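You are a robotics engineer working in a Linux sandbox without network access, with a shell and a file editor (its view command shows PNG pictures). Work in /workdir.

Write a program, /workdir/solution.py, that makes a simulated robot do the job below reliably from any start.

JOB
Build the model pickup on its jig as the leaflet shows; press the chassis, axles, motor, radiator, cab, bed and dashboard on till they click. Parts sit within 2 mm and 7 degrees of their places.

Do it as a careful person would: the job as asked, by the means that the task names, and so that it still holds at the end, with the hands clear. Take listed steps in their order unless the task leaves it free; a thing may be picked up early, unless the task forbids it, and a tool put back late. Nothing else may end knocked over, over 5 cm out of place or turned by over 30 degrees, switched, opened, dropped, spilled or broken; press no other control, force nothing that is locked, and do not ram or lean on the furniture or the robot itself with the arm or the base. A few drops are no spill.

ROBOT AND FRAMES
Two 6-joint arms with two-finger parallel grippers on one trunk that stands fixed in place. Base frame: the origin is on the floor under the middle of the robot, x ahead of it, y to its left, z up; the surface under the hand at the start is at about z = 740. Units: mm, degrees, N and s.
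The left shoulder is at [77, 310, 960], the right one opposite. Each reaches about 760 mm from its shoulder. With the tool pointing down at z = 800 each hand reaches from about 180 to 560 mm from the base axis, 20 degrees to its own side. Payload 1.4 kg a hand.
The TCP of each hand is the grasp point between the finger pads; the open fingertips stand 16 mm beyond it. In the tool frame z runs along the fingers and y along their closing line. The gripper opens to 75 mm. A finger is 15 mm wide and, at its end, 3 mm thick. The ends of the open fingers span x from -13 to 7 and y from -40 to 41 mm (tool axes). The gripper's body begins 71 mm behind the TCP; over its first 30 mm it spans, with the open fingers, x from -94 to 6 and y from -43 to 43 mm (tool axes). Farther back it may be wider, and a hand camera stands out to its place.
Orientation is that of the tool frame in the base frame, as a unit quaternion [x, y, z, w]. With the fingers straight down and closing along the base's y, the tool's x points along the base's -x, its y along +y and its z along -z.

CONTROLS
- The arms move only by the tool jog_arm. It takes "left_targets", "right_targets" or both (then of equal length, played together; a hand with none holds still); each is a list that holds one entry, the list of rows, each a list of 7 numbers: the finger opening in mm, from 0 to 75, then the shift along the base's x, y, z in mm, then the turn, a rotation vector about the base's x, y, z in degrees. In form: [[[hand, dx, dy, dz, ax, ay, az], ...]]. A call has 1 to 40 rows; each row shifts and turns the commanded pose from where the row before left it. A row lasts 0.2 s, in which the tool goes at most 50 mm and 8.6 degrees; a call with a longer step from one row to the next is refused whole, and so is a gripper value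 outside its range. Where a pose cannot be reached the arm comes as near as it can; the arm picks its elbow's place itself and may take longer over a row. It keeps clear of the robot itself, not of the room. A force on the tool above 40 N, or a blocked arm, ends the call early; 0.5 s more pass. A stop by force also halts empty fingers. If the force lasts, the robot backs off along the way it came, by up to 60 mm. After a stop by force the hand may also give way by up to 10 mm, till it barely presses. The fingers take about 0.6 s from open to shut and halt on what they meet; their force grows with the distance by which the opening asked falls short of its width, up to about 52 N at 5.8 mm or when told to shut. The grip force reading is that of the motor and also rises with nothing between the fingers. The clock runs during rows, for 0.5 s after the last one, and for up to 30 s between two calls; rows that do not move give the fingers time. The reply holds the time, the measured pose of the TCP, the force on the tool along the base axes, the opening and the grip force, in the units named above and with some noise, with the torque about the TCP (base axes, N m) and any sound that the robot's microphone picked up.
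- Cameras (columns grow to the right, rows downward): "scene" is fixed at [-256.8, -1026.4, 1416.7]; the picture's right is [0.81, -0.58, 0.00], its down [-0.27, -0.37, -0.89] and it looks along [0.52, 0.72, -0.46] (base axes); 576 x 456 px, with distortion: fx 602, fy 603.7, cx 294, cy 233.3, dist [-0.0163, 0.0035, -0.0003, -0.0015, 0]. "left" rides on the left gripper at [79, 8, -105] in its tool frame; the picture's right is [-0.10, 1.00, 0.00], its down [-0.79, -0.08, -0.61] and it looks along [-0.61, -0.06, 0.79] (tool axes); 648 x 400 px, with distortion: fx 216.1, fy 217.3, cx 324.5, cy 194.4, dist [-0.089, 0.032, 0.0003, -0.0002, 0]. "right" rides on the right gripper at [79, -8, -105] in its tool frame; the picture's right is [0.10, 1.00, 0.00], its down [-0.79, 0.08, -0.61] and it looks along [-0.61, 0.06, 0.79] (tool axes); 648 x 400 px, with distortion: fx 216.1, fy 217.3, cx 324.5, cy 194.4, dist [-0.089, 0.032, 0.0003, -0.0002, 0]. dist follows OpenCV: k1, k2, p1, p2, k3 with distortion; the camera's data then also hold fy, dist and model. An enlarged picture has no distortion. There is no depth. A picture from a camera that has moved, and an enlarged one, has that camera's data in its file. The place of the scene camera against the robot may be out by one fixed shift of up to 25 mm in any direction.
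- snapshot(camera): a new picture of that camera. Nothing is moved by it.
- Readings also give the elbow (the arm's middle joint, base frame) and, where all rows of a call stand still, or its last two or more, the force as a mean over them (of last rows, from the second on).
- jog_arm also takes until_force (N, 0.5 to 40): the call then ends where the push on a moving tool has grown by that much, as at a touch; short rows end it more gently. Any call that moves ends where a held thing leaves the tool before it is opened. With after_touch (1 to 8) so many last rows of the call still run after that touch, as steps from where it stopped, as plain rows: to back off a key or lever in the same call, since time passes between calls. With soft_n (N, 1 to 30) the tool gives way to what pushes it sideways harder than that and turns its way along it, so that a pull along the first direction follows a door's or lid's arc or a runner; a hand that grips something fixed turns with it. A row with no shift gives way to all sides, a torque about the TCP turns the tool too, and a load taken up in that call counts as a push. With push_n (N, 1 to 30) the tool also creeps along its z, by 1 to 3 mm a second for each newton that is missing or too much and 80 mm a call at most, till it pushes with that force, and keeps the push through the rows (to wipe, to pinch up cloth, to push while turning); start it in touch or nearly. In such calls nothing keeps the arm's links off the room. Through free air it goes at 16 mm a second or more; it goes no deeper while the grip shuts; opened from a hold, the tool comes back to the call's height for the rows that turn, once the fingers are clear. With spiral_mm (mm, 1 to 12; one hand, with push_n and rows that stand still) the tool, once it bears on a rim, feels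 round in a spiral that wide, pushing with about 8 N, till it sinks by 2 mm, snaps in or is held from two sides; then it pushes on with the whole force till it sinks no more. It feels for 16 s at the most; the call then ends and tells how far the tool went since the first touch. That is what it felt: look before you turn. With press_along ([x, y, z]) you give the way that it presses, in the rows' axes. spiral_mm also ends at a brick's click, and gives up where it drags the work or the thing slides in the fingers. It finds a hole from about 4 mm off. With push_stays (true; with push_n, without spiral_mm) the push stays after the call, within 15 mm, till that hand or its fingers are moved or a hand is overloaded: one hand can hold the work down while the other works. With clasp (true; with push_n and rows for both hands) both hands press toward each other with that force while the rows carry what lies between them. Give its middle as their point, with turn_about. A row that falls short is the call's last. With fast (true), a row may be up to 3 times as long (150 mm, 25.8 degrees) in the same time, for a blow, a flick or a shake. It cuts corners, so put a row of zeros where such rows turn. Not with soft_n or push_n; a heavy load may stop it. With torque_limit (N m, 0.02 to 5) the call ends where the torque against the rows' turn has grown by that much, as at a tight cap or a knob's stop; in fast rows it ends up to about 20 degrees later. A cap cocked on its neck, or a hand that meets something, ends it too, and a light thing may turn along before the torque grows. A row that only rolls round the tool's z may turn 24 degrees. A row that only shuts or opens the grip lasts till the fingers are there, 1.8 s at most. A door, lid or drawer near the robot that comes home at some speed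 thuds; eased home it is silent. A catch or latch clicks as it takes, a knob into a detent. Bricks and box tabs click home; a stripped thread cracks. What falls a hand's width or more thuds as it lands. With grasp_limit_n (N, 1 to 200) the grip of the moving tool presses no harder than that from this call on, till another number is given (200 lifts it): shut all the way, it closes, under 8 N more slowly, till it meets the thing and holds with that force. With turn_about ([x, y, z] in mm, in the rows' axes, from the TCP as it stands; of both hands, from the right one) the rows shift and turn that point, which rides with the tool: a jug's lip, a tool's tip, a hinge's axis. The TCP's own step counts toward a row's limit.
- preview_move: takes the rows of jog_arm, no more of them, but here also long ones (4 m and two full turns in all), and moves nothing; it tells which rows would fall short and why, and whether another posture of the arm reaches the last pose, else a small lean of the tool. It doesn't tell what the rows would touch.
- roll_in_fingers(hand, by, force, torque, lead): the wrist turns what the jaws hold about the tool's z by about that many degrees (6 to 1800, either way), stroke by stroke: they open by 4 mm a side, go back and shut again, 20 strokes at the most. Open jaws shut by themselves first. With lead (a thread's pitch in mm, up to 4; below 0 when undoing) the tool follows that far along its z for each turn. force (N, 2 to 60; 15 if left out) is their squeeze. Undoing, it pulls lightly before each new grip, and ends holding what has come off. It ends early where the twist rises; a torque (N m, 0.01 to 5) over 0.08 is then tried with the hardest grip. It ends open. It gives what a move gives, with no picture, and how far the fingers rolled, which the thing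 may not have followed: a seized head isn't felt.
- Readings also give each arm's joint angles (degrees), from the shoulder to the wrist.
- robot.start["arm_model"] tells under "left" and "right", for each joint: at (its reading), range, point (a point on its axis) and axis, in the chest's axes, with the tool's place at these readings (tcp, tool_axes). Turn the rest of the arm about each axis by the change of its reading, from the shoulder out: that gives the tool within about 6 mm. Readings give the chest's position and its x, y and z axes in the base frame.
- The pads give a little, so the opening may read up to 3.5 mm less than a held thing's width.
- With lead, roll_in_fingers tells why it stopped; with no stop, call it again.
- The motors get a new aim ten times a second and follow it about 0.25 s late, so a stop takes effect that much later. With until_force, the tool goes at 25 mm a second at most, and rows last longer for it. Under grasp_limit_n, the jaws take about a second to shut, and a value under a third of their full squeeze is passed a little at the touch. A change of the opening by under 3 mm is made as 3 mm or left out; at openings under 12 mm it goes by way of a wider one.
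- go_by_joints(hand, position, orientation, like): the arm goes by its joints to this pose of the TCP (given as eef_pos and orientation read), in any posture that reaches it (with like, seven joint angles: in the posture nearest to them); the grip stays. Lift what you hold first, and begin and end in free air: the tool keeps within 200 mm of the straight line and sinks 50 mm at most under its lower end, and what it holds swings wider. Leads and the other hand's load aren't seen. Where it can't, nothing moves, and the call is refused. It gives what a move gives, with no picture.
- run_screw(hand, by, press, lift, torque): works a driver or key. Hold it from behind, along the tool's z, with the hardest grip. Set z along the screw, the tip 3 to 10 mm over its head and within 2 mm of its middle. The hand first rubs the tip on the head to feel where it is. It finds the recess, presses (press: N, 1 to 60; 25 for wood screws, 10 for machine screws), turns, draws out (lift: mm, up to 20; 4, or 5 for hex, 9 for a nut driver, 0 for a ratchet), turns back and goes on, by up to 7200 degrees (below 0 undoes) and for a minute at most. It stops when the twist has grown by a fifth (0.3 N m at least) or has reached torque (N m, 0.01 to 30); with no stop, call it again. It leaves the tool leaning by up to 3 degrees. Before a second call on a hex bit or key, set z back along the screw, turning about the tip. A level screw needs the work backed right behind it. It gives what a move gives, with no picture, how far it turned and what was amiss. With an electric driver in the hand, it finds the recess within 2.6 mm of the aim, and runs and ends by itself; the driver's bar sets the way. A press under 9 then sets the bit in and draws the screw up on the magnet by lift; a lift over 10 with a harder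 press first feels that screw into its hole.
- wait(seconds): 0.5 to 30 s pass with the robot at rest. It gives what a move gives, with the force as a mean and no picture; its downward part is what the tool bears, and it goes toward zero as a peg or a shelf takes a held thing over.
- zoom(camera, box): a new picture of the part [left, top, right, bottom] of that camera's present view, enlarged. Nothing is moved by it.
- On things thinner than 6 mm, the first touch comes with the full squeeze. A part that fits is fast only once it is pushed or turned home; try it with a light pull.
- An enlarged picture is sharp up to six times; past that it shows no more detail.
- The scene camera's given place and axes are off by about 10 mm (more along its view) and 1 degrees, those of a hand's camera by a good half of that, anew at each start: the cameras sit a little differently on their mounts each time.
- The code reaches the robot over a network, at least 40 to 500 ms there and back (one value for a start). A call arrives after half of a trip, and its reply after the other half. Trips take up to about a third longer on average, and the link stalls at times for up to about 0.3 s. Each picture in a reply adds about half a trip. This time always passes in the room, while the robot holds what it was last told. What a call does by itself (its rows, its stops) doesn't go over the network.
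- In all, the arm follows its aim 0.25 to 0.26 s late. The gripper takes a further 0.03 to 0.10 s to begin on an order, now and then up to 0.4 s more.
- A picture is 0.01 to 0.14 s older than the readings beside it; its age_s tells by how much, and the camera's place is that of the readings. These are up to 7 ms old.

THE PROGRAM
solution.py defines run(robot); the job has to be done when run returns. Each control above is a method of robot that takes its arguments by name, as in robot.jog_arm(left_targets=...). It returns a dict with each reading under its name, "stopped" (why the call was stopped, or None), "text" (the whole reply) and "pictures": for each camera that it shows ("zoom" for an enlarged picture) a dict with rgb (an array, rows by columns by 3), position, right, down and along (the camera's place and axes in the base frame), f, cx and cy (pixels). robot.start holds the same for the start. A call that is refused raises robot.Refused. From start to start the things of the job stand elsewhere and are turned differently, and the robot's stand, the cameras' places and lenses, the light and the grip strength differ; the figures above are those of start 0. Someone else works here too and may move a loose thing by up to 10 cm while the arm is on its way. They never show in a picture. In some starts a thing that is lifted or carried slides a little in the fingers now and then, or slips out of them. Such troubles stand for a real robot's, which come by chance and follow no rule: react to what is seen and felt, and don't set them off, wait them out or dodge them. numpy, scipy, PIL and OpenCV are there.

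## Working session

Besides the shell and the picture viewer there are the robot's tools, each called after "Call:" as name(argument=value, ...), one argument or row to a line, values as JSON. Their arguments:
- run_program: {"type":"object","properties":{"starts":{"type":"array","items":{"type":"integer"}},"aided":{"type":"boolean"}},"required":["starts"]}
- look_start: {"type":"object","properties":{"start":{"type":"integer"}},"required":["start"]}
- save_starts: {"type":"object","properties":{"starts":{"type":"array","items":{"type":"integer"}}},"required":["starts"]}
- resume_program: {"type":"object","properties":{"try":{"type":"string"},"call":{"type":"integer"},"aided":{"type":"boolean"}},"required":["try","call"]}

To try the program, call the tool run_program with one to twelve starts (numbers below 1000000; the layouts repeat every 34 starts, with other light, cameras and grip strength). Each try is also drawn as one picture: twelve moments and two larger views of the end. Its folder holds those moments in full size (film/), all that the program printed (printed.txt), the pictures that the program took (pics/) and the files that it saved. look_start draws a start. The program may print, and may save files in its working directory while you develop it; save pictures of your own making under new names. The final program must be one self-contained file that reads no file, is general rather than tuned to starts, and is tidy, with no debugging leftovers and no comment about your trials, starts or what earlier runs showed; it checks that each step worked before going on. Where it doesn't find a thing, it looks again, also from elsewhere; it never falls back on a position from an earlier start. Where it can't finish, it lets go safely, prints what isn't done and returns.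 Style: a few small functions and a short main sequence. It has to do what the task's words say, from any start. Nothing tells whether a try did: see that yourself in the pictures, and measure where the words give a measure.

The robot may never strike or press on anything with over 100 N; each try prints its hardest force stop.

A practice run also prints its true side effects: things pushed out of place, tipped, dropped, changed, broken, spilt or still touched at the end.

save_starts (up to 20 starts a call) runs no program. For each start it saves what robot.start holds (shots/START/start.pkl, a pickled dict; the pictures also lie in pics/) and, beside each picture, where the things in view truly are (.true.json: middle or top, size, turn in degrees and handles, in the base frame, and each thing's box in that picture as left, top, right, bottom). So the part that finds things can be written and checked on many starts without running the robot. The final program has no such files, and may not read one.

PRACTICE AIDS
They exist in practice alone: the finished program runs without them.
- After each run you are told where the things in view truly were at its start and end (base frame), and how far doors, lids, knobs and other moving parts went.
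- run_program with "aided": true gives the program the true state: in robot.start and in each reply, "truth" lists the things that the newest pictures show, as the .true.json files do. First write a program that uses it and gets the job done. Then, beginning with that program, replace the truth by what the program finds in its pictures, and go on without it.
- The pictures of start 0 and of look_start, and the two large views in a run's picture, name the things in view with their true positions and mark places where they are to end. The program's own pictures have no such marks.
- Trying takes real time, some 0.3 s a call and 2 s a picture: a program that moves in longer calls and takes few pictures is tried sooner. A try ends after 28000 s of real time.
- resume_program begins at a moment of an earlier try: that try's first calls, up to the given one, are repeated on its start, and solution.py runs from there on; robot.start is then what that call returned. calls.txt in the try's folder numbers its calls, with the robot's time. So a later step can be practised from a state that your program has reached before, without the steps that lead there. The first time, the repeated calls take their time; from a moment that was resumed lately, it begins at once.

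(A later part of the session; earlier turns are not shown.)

```bash
cd /workdir && cat src/07* src/08*
```

```text
# ---------------------------------------------------------------- kinds of things and how they can lie

ONE_WAY, TWO_WAYS = spin(2, [0]), spin(2, [0, 180])
ROUND = (spin(1, np.arange(0, 360, 15)) @ TWO_WAYS[:, None]).reshape(-1, 4, 4)


@dataclass(eq=False)
class Kind:
    """A kind of thing. The turns leave it as it is; a grip is (closing axis, width, cost, places between the pads)."""
    name: str
    shape: Shape
    count: int = 1
    turns: np.ndarray = field(default_factory=lambda: ONE_WAY)
    grips: tuple = ()

    @cached_property
    def weight_middle(self):
        return np.average(self.shape.middles, 0, [solid.hull.volume for solid in self.shape.solids])

    @cached_property
    def rests(self):
        """Its poses at rest on a flat top, upright first, each with the tilt at which it topples."""
        hull, middle, found = ConvexHull(self.shape.corners), self.weight_middle, []
        for down in np.r_[[-Z], np.unique(hull.equations[:, :3].round(3), axis=0)]:
            rest = pose(rotation=Rotation.align_vectors([-Z], [down])[0].as_matrix())
            corners = apply(rest, self.shape.outline)
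            rest[:3, 3] = -np.r_[apply(rest, middle)[:2], corners[:, 2].min()]
            corners = apply(rest, self.shape.outline)
            foot = cv2.convexHull(corners[corners[:, 2] < 0.25, :2].astype(np.float32))
            found.append((rest, np.degrees(np.arctan2(cv2.pointPolygonTest(foot, (0, 0), True), apply(rest, middle)[2]))))
        rests = found[:1]
        for rest, steadiness in sorted(found[1:], key=lambda item: -item[1]) if self.grips else ():
            if steadiness > 7 and all(((other @ self.turns)[:, 2, :3] @ rest[2, :3]).max() < 0.95 for other, _ in rests):
                rests.append((rest, steadiness))
        return rests


JIG = Kind("jig", jig_shape())
RACK = Kind("rack", rack_shape(), turns=TWO_WAYS)
LEAFLET = Kind("leaflet", leaflet_shape())
CHASSIS = Kind("chassis", chassis_shape(), grips=((Y, 43.6, 0, (0, 0, 6)), (Y, 43.6, 2, (-20, 0, 6), (20, 0, 6))))
AXLE = Kind("axle", axle_shape(), 2, TWO_WAYS, ((X, 11.8, 0, (0, 0, 6)), (X, 11.8, 1, (0, -10, 6), (0, 10, 6))))
WHEEL = Kind("wheel", wheel_shape(), 4, ROUND, ((X, 46, 0, (0, 0, 0)),))
MOTOR = Kind("motor", motor_shape(), grips=((X, 41.6, 0, (0, 0, 20)), (Y, 43, 5, (0, 0, 17))))
RADIATOR = Kind("radiator", radiator_shape(), grips=((X, 9.1, 0, (0, 0, 30)), (Y, 35.6, 1, (0, 0, 9), (0, 0, 13)),
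                                                     (Z, 40.8, 4, (0, 0, 20.4))))
CAB = Kind("cab", cab_shape(), grips=((Y, 60, 0, (0, 0, 18)), (X, 65.8, 2, (0, 0, 20)), (X, 2.7, 3, (-31.5, 0, 21)),
                                      (X, 18.1, 3, (23.9, 0, 21))))
SEAT = Kind("seat", seat_shape(), 2, grips=((turn((0, -5.5, 0)) @ X, 6.8, 0, (-10, 0, 28.5)), (Y, 22.2, 1, (-10, 0, 28.5), (-9, 0, 18)),
                                            (Y, 21.6, 1, (0, 0, 7)), (X, 23.8, 3, (0, 0, 7))))
DASHBOARD = Kind("dashboard", dashboard_shape(), grips=((Y, 57.2, 0, (0, 0, 6)), (X, 17.6, 0.5, (0, -3, 6), (0, -9, 6))))
WINDSHIELD = Kind("windshield", windshield_shape(), 1, TWO_WAYS, ((X, 11.6, 0, (0, 0, 5.3)), (Y, 53.2, 1, (0, 0, 5.3))))
BED = Kind("bed", bed_shape(), grips=((Y, 56, 0, (0, 0, 20)), (Y, 56, 1, (15, 0, 20)), (X, 59.8, 1, (0, 0, 18)),
                                      (X, 2.9, 3, (-28.4, 0, 22))))
TANK = Kind("tank", tank_shape(), 1, TWO_WAYS, ((Y, 38, 0, (0, 0, 17.5)), (X, 20.6, 1, (0, 0, 17.5))))
ROLL_BAR = Kind("roll bar", roll_bar_shape(), 1, TWO_WAYS, ((Y, 45.4, 0, (0, 0, 27), (0, 0, 17)), (X, 5.4, 2, (0, -15, 37), (0, 15, 37)),
                                                            (X, 13, 2, (0, 0, 5.5))))
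BUMPER = Kind("bumper", bumper_shape(), 2, grips=((X, 11.6, 0, (0, 0, 6)), (Y, 66, 1, (0, 0, 6), (4, 0, 6)), (Z, 11.4, 1, (0, 0, 5.7))))
PARTS = [CHASSIS, AXLE, WHEEL, MOTOR, RADIATOR, CAB, SEAT, DASHBOARD, WINDSHIELD, BED, TANK, ROLL_BAR, BUMPER]


@dataclass(eq=False)
class Slot:
    """A part's place on the jig. It slides in along an axis by the depth; at the spot a finger can press it home."""
    jig: object
    kind: Kind
    on_jig: np.ndarray
    spot: tuple
    clicks: bool = False
    axis: np.ndarray = field(default_factory=lambda: Z)
    depth: float = 6
    part: object = None
    clicked: bool = False
    presses: int = 0

    @property
    def place(self):
        return self.jig.pose @ self.on_jig

    @property
    def way(self):
        """The direction in which its part comes off."""
        return self.jig.pose[:3, :3] @ self.axis

    def around(self, angles):
        """Directions across its way."""
        return Rotation.align_vectors([self.way], [Z])[0].apply(spin(2, angles)[..., :3, 0])

    @property
    def forces(self):
        """The steps by which the push on its part rises. Sideways the jig stands only a light one."""
        return (7, 10, 15, 20, 25, 30, 34) if self.clicks else (7, 12) if self.axis[2] else (2.5, 2.5, 4)


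def leaflet_steps(jig):
    """The slots on the jig, in the leaflet's order."""
    chassis = pose((0, 0, 32.1))
    cab, bed = chassis @ pose((-13, 0, 10)), chassis @ pose((-79, 0, 10))
    return [Slot(jig, *step) for step in (
        (CHASSIS, chassis, (-10, 18, 10), True),
        *((AXLE, chassis @ pose((x, 0, 10)), (0, 0, 9.8), True) for x in (98, -88)),
        *((WHEEL, chassis @ pose((x, 42 * side, 15.3)), (0, 8.2 * side, 0), False, side * Y, 16) for x in (98, -88) for side in (1, -1)),
        (MOTOR, chassis @ pose((47, 0, 10)), (0, 0, 38), True),
        (RADIATOR, chassis @ pose((81, 0, 10)), (0, 0, 40.8), True),
        (CAB, cab, (0, 0, 9.2), True),
        *((SEAT, cab @ pose((-15, y, 9.1)), (3, 0, 12.5)) for y in (13.5, -13.5)),
        (DASHBOARD, cab @ pose((24, 0, 28)), (0, 0, 10), True),
        (WINDSHIELD, cab @ pose((24, 0, 38)), (0, 0, 31.1)),
        (BED, bed, (3, 0, 16.2), True),
        (TANK, bed @ pose((-11, 0, 16.3)), (0, 0, 30.1)),
        (ROLL_BAR, bed @ pose((18, 0, 16.3)), (0, 0, 45.9)),
        *((BUMPER, chassis @ spin(2, yaw) @ pose((117, 0, 10)), (0, 0, 11.4)) for yaw in (0, 180)))]


# ---------------------------------------------------------------- the bench and the room on it

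@dataclass(eq=False)
class Thing:
    kind: Kind
    pose: np.ndarray
    quality: float = 0.0
    built_in: bool = False

    @property
    def loose(self):
        return self.kind in PARTS and not self.built_in

    @property
    def samples(self):
        """Some points all over it."""
        return apply(self.pose, self.kind.shape.cloud[::len(self.kind.shape.cloud) // 30])

    @property
    def middle(self):
        return apply(self.pose, self.kind.shape.middle)

    @property
    def evidence(self):
        """How much of the pictures it explains; parts stand upright more often than not."""
        eyes = apply(inv(self.pose), self.middle + 500 * (spin(2, [0, 120, 240]) @ spin(1, 30))[:, :3, 2])
        length = np.mean([self.kind.shape.seen_edges(eye)[:, 3].sum() for eye in eyes])
        return (self.quality - 0.4 + 0.04 * (self.pose[2, 2] > 0.9)) * length ** 0.6

    @property
    def footprint(self):
        return cv2.convexHull(apply(self.pose, self.kind.shape.outline)[:, :2].astype(np.float32))[:, 0]

    @property
    def heights(self):
        return np.percentile(apply(self.pose, self.kind.shape.outline)[:, 2], (0, 100))


def ground(points):
    """Height of the mat or the table under points."""
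    on_mat = (abs(points[..., 0] - MAT_DEPTH / 2) < MAT_DEPTH / 2 + 3) & (abs(points[..., 1]) < MAT_HALF_WIDTH + 3)
    return np.where(on_mat, 0.0, -MAT_THICKNESS)


def room_in(shape, frame, points, reach):
    """How near the points come to a shape, up to the reach."""
    local = apply(inv(frame), points)
    near = ((local > shape.corners.min(0) - reach) & (local < shape.corners.max(0) + reach)).all(1)
    return shape.depth(local[near], reach).min(initial=reach)


def room_below(corners, frames):
    points = apply(frames, corners)
    return (points[..., 2] - ground(points)).min(-1)


def arm_balls(arm, q):
    """Middles of balls of 55 mm that cover the forearm."""
    frames = links(arm.side, q)
    elbow, wrist = (apply(arm.calibration.base, frames[k][..., :3, 3]) for k in (2, 3))
    return np.stack([wrist + share * (elbow - wrist) for share in (0, 0.25, 0.5)], -2)


def room_at_trunk(arm, tools):
    """How near the hand comes to the shelf on which the arms stand."""
    points = apply(inv(arm.calibration.base) @ tools, np.r_[hand_shape(50).outline, hand_shape(50).edges[::25, :3]])
    return np.minimum(np.maximum(points[..., 0] - 162, points[..., 2] - 858), points[..., 0] - 130).min(-1)


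def room_from(things, spots):
    """How far spots lie outside of the things' footprints."""
    footprints = [thing.footprint for thing in things]
    return np.array([min((-cv2.pointPolygonTest(footprint, tuple(spot), True) for footprint in footprints), default=99)
                     for spot in spots[:, :2].tolist()])


def parked(arm):
    """The tool's pose, in the base frame, when the arm is out of the way."""
    return tool_down((250, -430 * arm.side, 1000))


class Bench:
    """What stands on the table, and the arms' ways over it."""
    LIFTS = (-99, 0), (50, 0), (80, 0), (115, 0), (150, 0), (50, 40), (115, 50), (150, 100), (200, 150)

    def __init__(self, arms):
        self.arms = arms
        self.things, self.clutter, self.failed_moves, self.truck_lost = [], np.zeros((0, 3)), [], False

    def all_of(self, kind):
        return [thing for thing in self.things if thing.kind is kind]

    @property
    def truck(self):
        """The jig and the parts on it."""
        return self.all_of(JIG) + [thing for thing in self.things if thing.built_in]

    def move_truck(self, frame):
        change = frame @ inv(self.truck[0].pose)
        for thing in self.truck:
            thing.pose = change @ thing.pose

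    def missing(self, kinds):
        counts = {kind: kind.count - len(self.all_of(kind)) for kind in kinds}
        return {kind: count for kind, count in counts.items() if count > 0}

    def around(self, *but):
        return [(thing.kind.shape, thing.pose) for thing in self.things if thing not in but]

    def points(self, *but):
        return np.vstack([self.clutter, *(apply(frame, shape.cloud) for shape, frame in self.around(*but))])

    def room_on_way(self, arm, postures, points, shapes):
        """The least room of the arm and of the shapes at its tool in these postures."""
        tools, least = arm.calibration.tool(postures, 0), 15.0
        for tool, balls in zip(tools, arm_balls(arm, postures)):
            for shape, held in shapes:
                high = points[points[:, 2] > apply(tool @ held, shape.outline)[:, 2].min() - least]
                least = min(least, room_in(shape, tool @ held, high, least), room_below(shape.outline, tool @ held))
            high = points[points[:, 2] > balls[:, 2].min() - 70]
            least = min(least, norm(high[:, None] - balls, axis=2).min(initial=np.inf) - 55)
        return min(least, room_at_trunk(arm, tools).min())

    def way_to(self, arm, tool):
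        """The postures on the lowest way that leaves room; a long one leads over anything that may have been moved."""
        points, start, goal, ways = self.points(arm.load), arm.q, arm.exact_joints(tool), []
        needed = self.room_on_way(arm, np.array([start, goal]), points, arm.shapes()) - 1
        for height, inward in self.LIFTS[int(norm(step_to(arm.tool, tool)[:2]) > 60):]:
            stops = [start, *(arm.raised(q, height, inward) for q in (start, goal)), goal]
            postures = np.vstack([np.linspace(a, b, int(abs(b - a).max() / 2.5) + 2) for a, b in zip(stops, stops[1:])])
            if joint_margin(postures).min() > min(0, joint_margin(start) - 1):
                ways.append((self.room_on_way(arm, postures, points, arm.shapes()), stops))
                if ways[-1][0] >= needed:
                    break
        room, stops = max(ways, key=lambda way: way[0], default=(-np.inf, None))
        if room < min(needed - 1, 2):
            raise Mishap("the arm has no free way")
        return [q for last, q in zip(stops, stops[1:]) if abs(q - last).max() > 0.01] or [goal]

    def travel(self, arm, tool, alone=False):
        """Moves an arm through free air to a pose, with the other one out of the way."""
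        for other in self.arms:
            if other is not arm and not alone:
                self.park(other)
        if not any(arm.through(self.way_to(arm, tool), rest=2, stride=stride) for stride in (30 if arm.load else 40, 15)):
            raise Mishap("the arm was held up on its way")
        arm.anchor()

    def park(self, arm):
        if norm(arm.reading[:3, 3] - parked(arm)[:3, 3]) > 50:
            self.travel(arm, arm.calibration.base @ parked(arm), alone=True)

    def vantages(self, arm, spots, distance):
        """Reachable tool poses in which the camera looks at one of the spots past the fingers."""
        angles = np.array(list(itertools.product(range(-165, 180, 15), range(-45, 60, 15), (-30, 0, 30))))
        tools = tool_down((0, 0, 0), *angles.T)
        cameras = tools @ arm.calibration.mount
        places = np.array(spots)[:, None] - apply(cameras, [distance * unit(np.array([0, -0.45, 1]))])[:, 0]
        tools = pose(places, tools[:, :3, :3]).reshape(-1, 4, 4)
        tools = tools[(arm.margin(tools) > 5) & ((inv(arm.calibration.base) @ tools @ arm.calibration.mount)[:, 0, 3] > 175)]
        return tools[(room_at_trunk(arm, tools) > 15) & (room_below(hand_shape(OPEN).outline, tools) > 50)]

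    def go_and_look(self, arm, tools, spots, views, around=()):
        """Takes a picture from the one of the poses that adds most to what the views show of the spots."""
        cameras = tools @ arm.calibration.mount
        worth, ways = worth_of_sight(cameras, spots)
        for view in views:
            known, known_ways = worth_of_sight(view.camera[None], spots)
            worth *= 1 - 0.95 * np.minimum(known, 1) * np.exp(5 * ((ways * known_ways).sum(-1) - 1))
        worth = worth.mean(1) * (1 - abs(arm.rough_joints(tools) - arm.q).max(1, initial=0) / 600)
        points, shapes, checked = self.points(), [*arm.shapes(), (hand_shape(OPEN), pose())], set()
        while worth.max(initial=0) > 0:
            k = worth.argmax()
            if k in checked:
                self.travel(arm, tools[k])
                if arm.opening != OPEN:
                    arm.grip(OPEN)
                return arm.look()
            checked.add(k)
            roomy = self.room_on_way(arm, arm.joints(tools[k:k + 1]), points, shapes) >= 15
            worth[k] *= roomy and min(1, 1.2 * unhidden(spots, cameras[k, :3, 3], around).mean())
        return None


def worth_of_sight(cameras, spots):
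    """How well cameras see spots (steeply, from near by, and clear of the hand), and from which directions."""
    local, ways = apply(inv(cameras), spots), unit(cameras[:, None, :3, 3] - spots)
    x, y = np.moveaxis(local[..., :2] / np.maximum(local[..., 2:], 1), -1, 0)
    free = (abs(x) < 1.4) & (y > -0.85) & (y < np.where(abs(x) > 0.9, 0.8, -0.05))
    return free * np.clip((ways[..., 2] - 0.4) / 0.35, 0, 1) * 300 / np.maximum(norm(local, axis=-1), 250), ways
```

```bash
cd /workdir && cat src/09* src/10*
```

```text
# ---------------------------------------------------------------- finding things

# Mean and spread of log(red / green), log(blue / green) and log(green), each against the mat's.
PAINTS = np.array([(-0.11, -0.37, -0.7, 0.05, 0.10, 0.55), (-0.11, -0.40, 0.7, 0.05, 0.07, 0.30), (-0.09, -0.33, 0.2, 0.06, 0.16, 0.60),
                   (-0.12, -0.36, 0.4, 0.05, 0.09, 0.55), (1.00, -0.45, -0.7, 0.45, 0.28, 0.70), (0.12, -1.40, 0.0, 0.13, 0.45, 0.80),
                   (0.15, -0.85, 0.1, 0.09, 0.17, 0.65), (0.02, -0.65, 0.2, 0.10, 0.14, 0.80), (-0.5, -0.08, 0.2, 0.15, 0.11, 0.60),
                   (-0.23, -0.30, 0.1, 0.08, 0.13, 0.45)], np.float32)
BACKGROUNDS = np.array([(0, 0, 0, 0.035, 0.07, 0.25), (0.02, 0.06, -0.5, 0.04, 0.08, 0.3), (-0.02, -0.62, 0.6, 0.05, 0.09, 0.3)], np.float32)
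EDGE_WAYS = np.r_[spin(2, np.arange(8) * 22.5)[:, :3, 0], [Z]]
CELL, LEVEL = 2, 3
RIMS = (-X, 0, 0), (Y, MAT_HALF_WIDTH, 0), (-Y, MAT_HALF_WIDTH, 0), (-X, TABLE_RIM, -MAT_THICKNESS)


def paint_odds(view, pixels=...):
    """For pixels and each paint, how much more they look like that paint than like the bare bench (0 to 255);
    last, how much they look like the bare bench."""
    red, green, blue = np.moveaxis(np.log(cv2.GaussianBlur(view.rgb, (0, 0), 0.7)[pixels].astype(np.float32) + 4) - view.mat, -1, 0)
    hues = red - green, blue - green, green
    *paints, lit, shaded, wood = (np.exp(-0.5 * sum(((hue - mean) / spread) ** 2 for hue, mean, spread in zip(hues, row, row[3:])))
                                  for row in np.r_[PAINTS, BACKGROUNDS])
    bare = 3 * (lit + shaded + wood)
    return 255 * np.stack([paint / (paint + bare * (k != WOOD) + 0.05) for k, paint in enumerate(paints)] + [bare / (bare + 0.1)], -1)


def clues(view):
    """The paints' odds and the strength of edges along each of the edge ways, as planes of a picture, all
    weighed by how well the pixels see the bench; last, that weight."""
    rows, columns = np.indices(view.size[::-1], np.float32)
    rays = unit(np.dstack([(np.dstack([columns, rows]) - view.centre) / view.focal, 1 + 0 * rows])).astype(np.float32)
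    down = -rays @ view.camera[2, :3].astype(np.float32)
    weight = np.clip((down - 0.4) / 0.35, 0, 1) * down * np.float32(view.focal[0] / view.camera[2, 3])
    weight *= cv2.erode(view.shown, np.ones((7, 7)))
    dx, dy = (cv2.Sobel(tones(view), -1, *order, scale=1 / 8) for order in ((1, 0), (0, 1)))
    xx, yy, xy = ((a * b).sum(2) for a, b in ((dx, dx), (dy, dy), (dx, dy)))
    strength, angle = np.sqrt(xx + yy), np.arctan2(2 * xy, xx - yy) / 2
    strength = np.maximum(strength - 0.6 * cv2.blur(strength, (9, 9)) - 0.015, 0)
    across = unit(np.cross(rays, np.dstack([-np.sin(angle), np.cos(angle), 0 * angle])))
    ways = (EDGE_WAYS @ view.camera[:3, :3]).T.astype(np.float32)
    match = np.maximum(1 - (across @ ways) ** 2 / (0.16 * (1.02 - (rays @ ways) ** 2)), 0)
    width = 2 * round(1.2 * view.focal[0] / view.camera[2, 3]) + 1
    edges = cv2.dilate(match * (255 * strength / (strength + 0.04))[..., None], cv2.getStructuringElement(cv2.MORPH_ELLIPSE, (width, width)))
    return np.dstack([paint_odds(view), edges, 1 + 0 * rows]) * weight[..., None]


class Space:
    """What the views show, on average, in each cell of the space just over a part of the bench."""

    def __init__(self, views, low, high):
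        self.low, size = np.array(low, float), tuple(np.subtract(high, low).astype(int) // CELL)
        self.places = np.dstack(np.meshgrid(*(start + CELL * np.arange(count) for start, count in zip(low, size))))
        heights = np.arange(-MAT_THICKNESS, 49, LEVEL)
        sums = np.zeros((len(heights), size[1], size[0], len(PAINTS) + len(EDGE_WAYS) + 2), np.float32)
        for view in map(View.straightened, views):
            planes, lens = clues(view), view.lens @ inv(view.camera)[:3]
            for total, z in zip(sums, heights):
                warp = lens @ np.array([[CELL, 0, low[0]], [0, CELL, low[1]], [0, 0, z], [0, 0, 1]])
                total += cv2.warpPerspective(planes, warp, size, flags=cv2.INTER_LINEAR | cv2.WARP_INVERSE_MAP)
        means = np.moveaxis(np.array([(total[..., :-1] / (total[..., -1:] + 0.1)).astype(np.uint8) for total in sums]), -1, 1)
        self.ground, steps = ground(self.places), MAT_THICKNESS // LEVEL
        self.cells = np.ascontiguousarray(np.where(self.ground == 0, means[steps:], means[:-steps]))
        self.seen = (sums[steps, ..., -1] > 0.3) & (self.places[..., 0] > -TABLE_RIM - 12)

    def beside(self, things, margin):
        """The cells that lie by a margin outside of the things' footprints."""
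        covered = np.zeros(self.seen.shape, np.uint8)
        for thing in things:
            cv2.fillConvexPoly(covered, np.rint((thing.footprint - self.low) / CELL).astype(np.int32), 1)
        return cv2.distanceTransform(1 - covered, cv2.DIST_L2, 3) > margin / CELL

    def unexplained(self, things):
        """The cells in or near which there is something other than the things."""
        bare = cv2.erode(self.cells[1:5, len(PAINTS)].min(0), np.ones((3, 3))) > 150
        return self.seen & ~bare & self.beside(things, 4)

    def clutter(self, things):
        """Points of whatever else stands here: no view sees the bare bench through them."""
        solid = (self.cells[1:, len(PAINTS)] < 25) & self.seen & self.beside(things, 12) & (self.places[..., 0] > 5 - TABLE_RIM)
        solid = np.array([cv2.morphologyEx(level.astype(np.uint8), cv2.MORPH_OPEN, np.ones((3, 3))) for level in solid])
        levels = np.cumprod(solid, 0).sum(0)[::2, ::2]
        tops = np.where(levels == len(solid), 90, (levels + 1) * LEVEL) * (levels > 0)
        return np.vstack([np.c_[self.places[::2, ::2][tops > z], np.full((tops > z).sum(), z + 3)] for z in range(0, 90, 6)])

    def match(self, marks, yaws, cells):
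        """The mean of the planes at the marks (x, y, z, plane), turned by the yaws and set at the cells."""
        turns, which = np.unique(yaws, return_inverse=True)
        dx, dy, level = np.moveaxis(np.rint(apply(spin(2, turns), marks[:, :3]) / (CELL, CELL, LEVEL)), -1, 0)
        first = len(PAINTS) + 1
        planes = np.where((marks[:, 3] >= first) & (marks[:, 3] < first + 8),
                          first + np.rint(marks[:, 3] - first + turns[:, None] / 22.5) % 8, marks[:, 3])
        offsets = (np.stack([level, planes, dy, dx], -1) @ self.cells.strides).astype(np.int32)
        total = np.zeros(np.broadcast_shapes(which.shape, cells.shape), np.int16)
        for offset in offsets.T:
            total += self.cells.take(offset[which] + cells, mode="clip")
        return total / np.float32(255 * len(marks))

    def scores(self, kind, rest, wanted):
        """For the wanted cells, how well a kind of thing in one of its rests fits there, and at which yaw."""
        frame, marks = kind.rests[rest][0], pattern(kind, rest)
        alike = np.sum((frame @ kind.turns)[:, 2, :3] @ frame[2, :3] > 0.99)
        yaws = np.linspace(0, 360 / alike, int(np.clip(1.6 * kind.shape.radius, 36, 120) / alike) + 2)[:-1, None]
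        cells = np.flatnonzero(wanted).astype(np.int32)[None]
        for every, keep in ((12, 40000), (4, 6000), (1, 6000)):
            on_edges, on_skin, beside = (self.match(some[every // 2::every], yaws, cells) for some in marks)
            score = (on_edges + 0.5 * (on_skin - beside)).ravel()
            best = np.argpartition(-score, min(keep, len(score) - 1))[:keep]
            yaws, cells = (np.broadcast_to(values, on_edges.shape).ravel()[best] for values in (yaws, cells))
        order = np.argsort(score[best])
        found = np.zeros((2, wanted.size))
        found[:, cells[order]] = score[best][order], yaws[order]
        return found.reshape(2, *wanted.shape)

    def guesses(self, kind, wanted, count):
        """The most likely poses of a kind of thing with its middle over the wanted cells."""
        paint = np.bincount(pattern(kind, 0)[1][:, 3].astype(int)).argmax()
        width = 2 * int(kind.shape.radius / CELL / 2) + 1
        wanted = wanted & (cv2.dilate(self.cells[1:8, paint].max(0), np.ones((width, width))) > 60)
        found = []
        for rest, (frame, _) in enumerate(kind.rests if wanted.any() else ()):
            score, yaw = self.scores(kind, rest, wanted)
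            found += [(score[at] + 0.03 * (rest == 0), spin(2, yaw[at], (*self.places[at], self.ground[at])) @ frame)
                      for at in map(tuple, np.argwhere((score > 0.25) & (score >= cv2.dilate(score, np.ones((9, 9))))))]
        return sorted(found, key=lambda guess: -guess[0])[:count]


def spread_out(rows, weights, count):
    """So many of the rows, drawn evenly by their weights."""
    return rows[np.searchsorted(np.cumsum(weights), (np.arange(count) + 0.5) / count * weights.sum())]


@lru_cache(None)
def pattern(kind, rest):
    """Marks (x, y, z, plane) for a thing at rest as seen from above: on its edges, on its skin, and beside it."""
    shape, frame = kind.shape, kind.rests[rest][0]
    ways = np.r_[[Z], (spin(2, np.arange(15, 360, 60)) @ spin(1, 30))[:, :3, 2]]
    eyes = apply(inv(frame), 1000 * ways)
    edges = np.vstack([shape.seen_edges(eye) for eye in eyes])
    along, places = edges[:, 4:7] @ frame[:3, :3].T, apply(frame, edges[:, :3])
    upright = abs(along[:, 2]) > 0.85
    way = np.where(upright, 8, np.degrees(np.arctan2(along[:, 1], along[:, 0])) / 22.5 % 8 * 0.999)
    weights = edges[:, 3] * np.where(upright, 0.5, abs(along[:, 2]) < 0.45) * (places[:, 2] < 48)
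    on_edges = spread_out(np.c_[places, len(PAINTS) + 1 + way], weights, 80)
    skins = [shape.seen_paint(eye, frame[2, :3], 3) for eye in eyes]
    weights = np.concatenate([skin[:, 3:6] @ unit(eye) for skin, eye in zip(skins, eyes)]).clip(0)
    skin = np.vstack(skins)
    places = apply(frame, skin[:, :3])
    on_skin = spread_out(np.c_[places, skin[:, 7]], weights * (places[:, 2] < 48), 50)
    beside = np.repeat(on_edges[:, :3], 8, 0) + 5 * np.tile(spin(2, np.arange(0, 360, 45))[:, :3, 0], (len(on_edges), 1))
    covered = np.mean([shape.hides(apply(inv(frame), beside - 100 * way), eye) for way, eye in zip(ways, eyes)], 0)
    paint = np.bincount(on_skin[:, 3].astype(int)).argmax()
    return on_edges, on_skin, spread_out(np.c_[beside, np.full(len(beside), paint)], (covered < 0.3) * (1 - covered), 40)


def best_views(views, points, count):
    """The views that together show the points best: sharply, wholly and from different sides."""
    middle = points.mean(0)
    ways = np.array([view.camera[:3, 3] - middle for view in views]).reshape(-1, 3)
    worth = np.array([view.focal[0] * view.inside(view.pixels(points)).mean() ** 3 for view in views]) / norm(ways, axis=1)
    worth = np.sqrt(worth) * np.clip(unit(ways)[:, 2] - 0.2, 0.01, 0.5)
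    checked, chosen = np.zeros(len(views), bool), []
    while len(chosen) < count and worth.max(initial=0) > 0.02:
        k = worth.argmax()
        if checked[k]:
            chosen.append(views[k])
            worth *= 1 - np.exp(12 * (unit(ways) @ unit(ways[k]) - 1))
        else:
            worth[k] *= in_sight(views[k], points, ()).mean() ** 3
            checked[k] = True
    return chosen


def paint_support(shape, frame, views, around):
    """How well the pictures' colours agree with those of the shape, from 0 to 1."""
    total = np.array([0, 1e-6])
    for view in views:
        eye = apply(inv(frame), view.camera[:3, 3])
        skin = shape.seen_paint(eye, frame[2, :3], len(shape.skin) // 400 + 1)
        skin = skin[in_sight(view, apply(frame, skin[:, :3]), around)]
        column, row = np.rint(view.pixels(apply(frame, skin[:, :3]))).astype(int).T
        weight = (skin[:, 3:6] * unit(eye - skin[:, :3])).sum(1)
        total += weight @ paint_odds(view, (row, column))[np.arange(len(skin)), skin[:, 7].astype(int)] / 255, weight.sum()
    return total[0] / total[1]


def ways_to_lie(shape, frame):
    """A pose, and the same tipped over the mat's rim or the table's edge if it is near them; each with its doubt."""
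    middle, found = apply(frame, shape.middle), []
    corners = apply(frame, shape.outline)
    for outward, rim, height in RIMS:
        beyond = corners @ outward - rim
        if beyond.min() < 4 and middle @ outward - rim > -6:
            for tilt in (0, 11, 22):
                tipped = stepped(shape, frame, np.r_[0, 0, 0, tilt * np.cross(Z, outward)])
                lowest = (apply(tipped, shape.outline)[:, 2].min() + MAT_THICKNESS) if tilt and not height else 0
                found.append((moved(tipped, -lowest * Z), doubt(2.5, 2.5, 2.5, 5, 5, 6)))
    loose = np.clip(shape.radius / 25, 1.5, 6)
    spread = doubt(loose, loose, 2 if shape is WHEEL.shape else 0.6, *np.minimum((1, 1, 5), np.array((50, 50, 200)) / shape.radius))
    return found or [(frame @ pose(shift * Y), spread) for shift in (range(-50, 51, 20) if shape is LEAFLET.shape else (0,))]


def examine(kind, guess, views, around, count=4):
    """The thing that fits the views best near a guess, with the quality of its fit."""
    shape, fits = kind.shape, []
    points = Thing(kind, guess).samples
    views = best_views(views, points[points[:, 2] < 120], count)
    for start, spread in ways_to_lie(shape, guess) if views else ():
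        frame, _, support = fit(shape, start, views, spread, around)
        fits.append(Thing(kind, frame, np.nan_to_num(support) + 0.3 * (paint_support(shape, frame, views, around) - 0.6)))
    return max(fits, key=lambda thing: thing.quality, default=Thing(kind, guess))


def clash(first, second):
    """Whether two things cannot both be there."""
    (low, high), (other_low, other_high) = first.heights, second.heights
    if {first.kind, second.kind} == {WHEEL, RACK} or low > other_high or other_low > high:
        return False
    shared = cv2.intersectConvexConvex(first.footprint, second.footprint)[0]
    return shared > 0.25 * min(cv2.contourArea(first.footprint), cv2.contourArea(second.footprint))


def choose(candidates, missing):
    """The candidates that together explain the pictures best, with no more of a kind than are missing."""
    candidates = [thing for thing in candidates if thing.quality > 0.45]
    if not candidates:
        return []
    rows = [[thing.kind is kind for thing in candidates] for kind in missing]
    rows += [[thing in pair for thing in candidates] for pair in itertools.combinations(candidates, 2) if clash(*pair)]
    most = [*missing.values(), *[1] * (len(rows) - len(missing))]
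    gains = np.array([thing.evidence for thing in candidates])
    taken = milp(-gains, integrality=1, bounds=(0, 1), constraints=(np.array(rows, float), 0, most)).x
    return [thing for thing, share in zip(candidates, taken) if share > 0.5]


def find_things(space, views, missing, known):
    """Finds things, so many of each kind as are missing, beside those that are known."""
    candidates, found = [], []
    for _ in range(3):
        there = known + found
        for kind, count in missing.items():
            wanted = space.unexplained([thing for thing in there if (thing.kind, kind) != (RACK, WHEEL)]) if kind.grips else space.seen
            for _, guess in space.guesses(kind, wanted, count + 2):
                candidate = examine(kind, guess, views, [(thing.kind.shape, thing.pose) for thing in there])
                if not any(clash(candidate, thing) for thing in known):
                    candidates.append(candidate)
        found = choose(candidates, missing)
        if sum(thing.quality > 0.57 for thing in found) == sum(missing.values()):
            break
    return found


# ---------------------------------------------------------------- taking stock

FIRST_LOOKS = [((310, 200, 970), 0, -5, 0), ((330, 330, 940), 50, -5, 0), ((300, 120, 930), -50, -5, 15),
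               ((380, 200, 920), 0, 15, -20), ((350, 80, 900), 100, 0, 0)]
BENCH_LOW, BENCH_HIGH = np.array([-50, -460]), np.array([430, 440])


def get_bearings(bench):
    """From high up, lets each arm learn from the mat's grid where it is, and finds the leaflet, which stands
    in the arms' way. Gives the pictures."""
    views = []
    for arm in bench.arms:
        arm.through([joints_for(arm.side, parked(arm))])
        arm.anchor()
    for shift in ((0, 0, 0), (-30, 40, 20), (10, -40, 30)):
        for arm in bench.arms:
            for place, yaw, lean, sideways in FIRST_LOOKS:
                tool = tool_down(np.add(place, shift) * (1, -arm.side, 1), yaw * arm.side, lean, sideways * arm.side)
                arm.through([joints_for(arm.side, tool)])
                views += [view for view in [arm.look()] if view.sure]
            arm.through([joints_for(arm.side, parked(arm))])
        if all(len(arm.calibration.sights) > 2 for arm in bench.arms):
            bench.things = find_things(Space(views, (100, -350), (450, 350)), views, {LEAFLET: 1}, [])
            if bench.things:
                return views
    raise Mishap("the mat and the leaflet are not to be seen")


def look_over(bench, low, high, looks, views):
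    """Adds so many pictures of a part of the bench with each arm that it concerns, each with two enlargements."""
    spots = np.array([(x, y, 10.0) for x in np.linspace(low[0] + 50, high[0] - 50, 5) for y in np.linspace(low[1] + 60, high[1] - 60, 9)])
    spots, views = spots[room_from(bench.all_of(LEAFLET), spots) > 0], list(views)
    for arm in bench.arms:
        own = spots[spots[:, 1] * arm.side < 50]
        tools = bench.vantages(arm, own[::len(own) // 12 + 1], 270) if len(own) else ()
        for _ in range(looks if len(tools) else 0):
            view = bench.go_and_look(arm, tools[room_below(hand_shape(OPEN).outline, tools) > 90], own, views)
            if view and view.sure:
                views += [view, *(arm.enlarge(view, view.size * [(left, 0), (left + 0.5, 0.5)]) for left in (0, 0.5))]
    return views


def take_stock(bench, views=()):
    """Looks over the whole bench and finds anew all things that are not yet built in."""
    views = look_over(bench, BENCH_LOW, BENCH_HIGH, 7, views)
    space = Space(views, BENCH_LOW, BENCH_HIGH)
    bench.things = [thing for thing in bench.things if not thing.loose]
    for kinds in ([JIG, RACK], PARTS):
        bench.things += find_things(space, views, bench.missing(kinds), bench.things)
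    bench.clutter = space.clutter(bench.things)


def look_around(bench, place):
    """Looks for missing parts about the place where one of them was last."""
    low, high = np.maximum(place[:2] - 180, BENCH_LOW).round(), np.minimum(place[:2] + 180, BENCH_HIGH).round()
    views = look_over(bench, low, high, 4, ())
    space = Space(views, low, high)
    found = find_things(space, views, bench.missing(PARTS), bench.things)
    bench.things += found
    bench.clutter = bench.clutter[room_from(found, bench.clutter) > 12]
```

```bash
cd /workdir && cat src/11*
```

```text
# ---------------------------------------------------------------- planning grips

STAND_OFF, LIFT, REGRIP_COST = 35, 31, 12


def pad_area(shape, tool, width):
    """The smaller of the two areas in which the pads bear on a shape."""
    x, y, z = apply(inv(tool), shape.skin[:, :3]).T
    under = (z < 16) & (z > -13) & (x < 6) & (x > -7 + 0.86 * (z - 16))
    return min(shape.skin[under & (abs(side * y - width / 2) < 0.8), 6].sum() for side in (1, -1))


@lru_cache(None)
def grips_of(kind):
    """All ways to hold a kind of part: the tool's poses in its frame, the widths and the costs."""
    found = []
    for axis, width, cost, *places in kind.grips:
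        frame, hand = pose(rotation=Rotation.align_vectors([axis], [Y])[0].as_matrix()), hand_shape(round(width + 2))
        for place, angle, flip in itertools.product(places, range(0, 360, 10), TWO_WAYS):
            for depth in (17.5, 15, 12.5, 8, 3):
                tool = pose(place) @ frame @ spin(1, angle) @ flip @ pose((1, 0, -depth))
                if room_in(hand, tool, kind.shape.cloud, 1) < 0.3:
                    break
                area = pad_area(kind.shape, tool, width)
                found += [(tool, width, cost + 100 / area)] if area >= 20 else []
    return tuple(map(np.array, zip(*found)))


def eased(tools):
    """Leaning tool poses turned toward the upright about their closing line: a part may be let go a little tipped."""
    lean = np.degrees(np.arctan2(-tools[..., 2, 0], -tools[..., 2, 2]))
    return tools @ spin(1, np.where(abs(lean) > 25, 10 * np.sign(lean), 0))


class Stage:
    """Poses in which a part may be taken or left, and what each grip of each arm costs there."""

    def __init__(self, bench, kind, points, frames, way=Z, care=1, tipped=False):
        self.arms, self.shape, self.points, self.frames, self.way = bench.arms, kind.shape, points, frames, way
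        grips, self.widths, _ = grips_of(kind)
        self.tools, self.grips = (eased if tipped else np.array)(frames[:, None] @ grips), grips
        self.costs, self.openings = np.full((len(frames), len(self.arms), len(grips)), np.inf), {}
        where, which = np.nonzero(self.tools[..., 2, 2] < -0.3)
        clear = room_below(hand_shape(40).outline, self.tools[where, which]) > 1.2
        where, which = where[clear], which[clear]
        tools = self.tools[where, which]
        lean = np.degrees(np.arccos(-tools[:, 2, 2].clip(-1, 1)))
        for k, arm in enumerate(self.arms):
            margin = np.min([arm.margin(near) for near in self.near(tools)], 0)
            cost = 5 * np.exp(-margin.clip(0) / 5) + care * ((lean / 35) ** 2 + (lean / 45) ** 4)
            self.costs[where, k, which] = np.where(margin > 2, cost, np.inf)

    def near(self, tools):
        """The tool's poses at the part, drawn back empty, and lifted with it."""
        return tools, tools @ pose(-STAND_OFF * Z), moved(tools, LIFT * self.way)

    def check(self, where, arm, which):
        """Adds the cost of a lack of room, and finds the opening that leaves most; tells whether that was news."""
        if (where, arm, which) in self.openings:
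            return False
        tool, width, part = self.tools[where, which], self.widths[which], inv(self.grips[which])
        at, back, lifted = self.near(tool)
        points = self.points[((self.points - apply(tool, (0, 0, -60))) ** 2).sum(1) < 170 ** 2]
        room = min(*(room_in(hand_shape(round(width)), frame, points, 6) for frame in (at, (at + lifted) / 2, lifted)),
                   room_in(self.shape, lifted @ part, points, 6), room_at_trunk(self.arms[arm], np.array([at, back, lifted])).min() - 1.5)
        opened, points = (-np.inf, 0), np.r_[points, apply(tool @ part, self.shape.cloud)]
        for opening in sorted({min(OPEN, round(width + 2 * slack)) for slack in (7, 4, 2.5, 1.5)}, reverse=True):
            hand = hand_shape(opening)
            if room > 0.5 and opened[0] < min(room, (opening - width) / 2):
                opened = max(opened, (min(room, *(room_in(hand, frame, points, 6) for frame in (at, (at + back) / 2, back))), opening))
        room = min(opened[0], room_below(hand_shape(max(opened[1], round(width))).outline, tool) + 1.5)
        self.costs[where, arm, which] += 8 * np.exp(-room / 1.5) if room > 0.5 else np.inf
        self.openings[where, arm, which] = opened[1]
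        return True

    def check_all(self):
        for entry in np.argwhere(np.isfinite(self.costs)):
            self.check(*entry)


@dataclass
class Move:
    """A part is taken in one pose and left in another; the openings are those of the fingers there."""
    part: Thing
    arm: Arm
    grip: np.ndarray
    width: float
    source: np.ndarray
    target: np.ndarray
    openings: tuple
    last: bool


def cheapest_route(grip_costs, start, goal, leave=None, take=None):
    """The cost of the cheapest route, and its stops as (stage, pose, arm, grip)."""
    arrival = goal.costs.min(0) + grip_costs
    values, stations = [arrival], []
    for _ in range(3 if leave else 0):
        stations.append((take.costs + values[-1]).min((1, 2)) + REGRIP_COST)
        values.append(np.minimum(arrival, (leave.costs + stations[-1][:, None, None]).min(0) + grip_costs))
    totals = start.costs + values.pop()
    where, *how = np.unravel_index(totals.argmin(), totals.shape)
    route = [(start, where, *how)]
    while stations:
        onward, after = leave.costs[:, how[0], how[1]] + stations.pop(), values.pop()
        if onward.min() >= goal.costs[:, how[0], how[1]].min():
            break
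        where = onward.argmin()
        route.append((leave, where, *how))
        how = np.unravel_index((take.costs[where] + after).argmin(), after.shape)
        route.append((take, where, *how))
    return totals.min(), route + [(goal, goal.costs[:, how[0], how[1]].argmin(), *how)]


def checked_route(grip_costs, *stages):
    while True:
        cost, route = cheapest_route(grip_costs, *stages)
        if cost == np.inf or not any([stage.check(*entry) for stage, *entry in route]):
            return cost, route


def free_spots(bench, part, count=7):
    """Roomy spots on the mat within easy reach, away from the jig."""
    spots = np.array([(x, y, 0.0) for x in range(30, 331, 15) for y in range(-330, 331, 15)])
    room = cKDTree(bench.points(part)[:, :2]).query(spots[:, :2])[0] - part.kind.shape.radius
    ahead = apply(inv(bench.arms[0].calibration.base), spots)[:, 0]
    worth = np.minimum(room, 60) - 0.1 * abs(ahead - 370) - 100 * (room < 12) - (90 - room_from(bench.all_of(JIG), spots)).clip(0) / 2
    found = []
    while len(found) < count and worth.max() > -70:
        found.append(spots[worth.argmax()])
        worth[norm(spots - found[-1], axis=1) < 100] = -100
    return np.array(found).reshape(-1, 3)


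def resting_poses(bench, part):
    rests = np.array([rest for k, (rest, steadiness) in enumerate(part.kind.rests) if k == 0 or steadiness > 15])
    return (spin(2, np.arange(0, 360, 30), free_spots(bench, part)[:, None])[:, :, None] @ rests).reshape(-1, 4, 4)


def grip_costs_now(bench, kind):
    """What each grip costs each arm; those like one that failed cost more."""
    grips, _, costs = grips_of(kind)
    costs = np.tile(costs, (len(bench.arms), 1))
    for move in bench.failed_moves:
        if move.part.kind is kind:
            apart = np.min([norm(step_to(alike @ move.grip, grips), axis=1) for alike in kind.turns], 0) / 25
            costs += np.outer([6 if arm is move.arm else 2 for arm in bench.arms], np.exp(-apart ** 2))
    return costs


def plan(bench, part, targets, way=Z, without=()):
    """The first move on the cheapest route of a part to one of the targets, by way of the mat if need be."""
    kind, points = part.kind, bench.points(part, *without)
    (grips, widths, _), grip_costs = grips_of(kind), grip_costs_now(bench, kind)
    start, goal = Stage(bench, kind, points, part.pose @ kind.turns), Stage(bench, kind, points, targets, way, care=2)
    cost, route = checked_route(grip_costs, start, goal)
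    if cost > REGRIP_COST + 5:
        start.check_all(), goal.check_all()
        frames = resting_poses(bench, part)
        cost, route = checked_route(grip_costs, start, goal, Stage(bench, kind, points, frames, tipped=True), Stage(bench, kind, points, frames))
    if cost == np.inf:
        return None
    (_, first, arm, which), (stage, second, _, _) = route[:2]
    return Move(part, bench.arms[arm], grips[which], widths[which], start.frames[first], stage.tools[second, which] @ inv(grips[which]),
                (start.openings[first, arm, which], stage.openings[second, arm, which]), stage is goal)


def plan_put_back(bench, move):
    """The tool's pose in which to leave a part after a move has failed: held as it was found, at a roomy spot on the mat."""
    arm, points = move.arm, bench.points(move.part)
    lying = moved(move.source, -np.r_[move.source[:2, 3], apply(move.source, move.part.kind.shape.outline)[:, 2].min()])
    spots = np.r_[free_spots(bench, move.part), [move.source[:3, 3] * (1, 1, 0)]]
    frames = (spin(2, np.arange(0, 360, 30), spots[:, None]) @ lying).reshape(-1, 4, 4)

    def room(frame):
        tool = frame @ move.grip
        return min(room_in(move.part.kind.shape, frame, points, 15), room_in(hand_shape(move.openings[0]), tool, points, 15),
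                   room_at_trunk(arm, tool), arm.margin(tool), arm.margin(moved(tool, LIFT * Z)))

    return max(frames, key=room) @ move.grip


def plan_press(bench, slot):
    """An arm, and the pose in which its shut fingertips touch the part in a slot."""
    yaw, lean = np.array(list(itertools.product(range(-165, 181, 15), range(-30, 41, 10)))).T
    tools, hand, points = tool_down((0, 0, 0), yaw, lean), hand_shape(0), bench.points()
    tips = apply(tools, hand.corners[hand.corners[:, 2] > 15])
    reach = ((tips - tips.mean(1, keepdims=True)) @ slot.way).min(1, keepdims=True)
    tools = moved(tools, apply(slot.place, slot.spot) - tips.mean(1) - reach * slot.way)
    margins = np.array([np.minimum(arm.margin(tools), arm.margin(moved(tools, 25 * slot.way))) for arm in bench.arms])
    costs = np.where(margins > 2, 5 * np.exp(-margins.clip(0) / 5) + (lean / 20) ** 2, np.inf)
    for k in np.flatnonzero(np.isfinite(costs).any(0)):
        room = min(room_in(hand, moved(tools[k], height * slot.way), points, 5) for height in (5, 15, 25))
        costs[:, k] += 8 * np.exp(-room / 1.5) if room > 1 else np.inf
    if costs.min() == np.inf:
        raise Mishap("no finger gets at it")
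    arm, k = np.unravel_index(costs.argmin(), costs.shape)
    return bench.arms[arm], tools[k]
```

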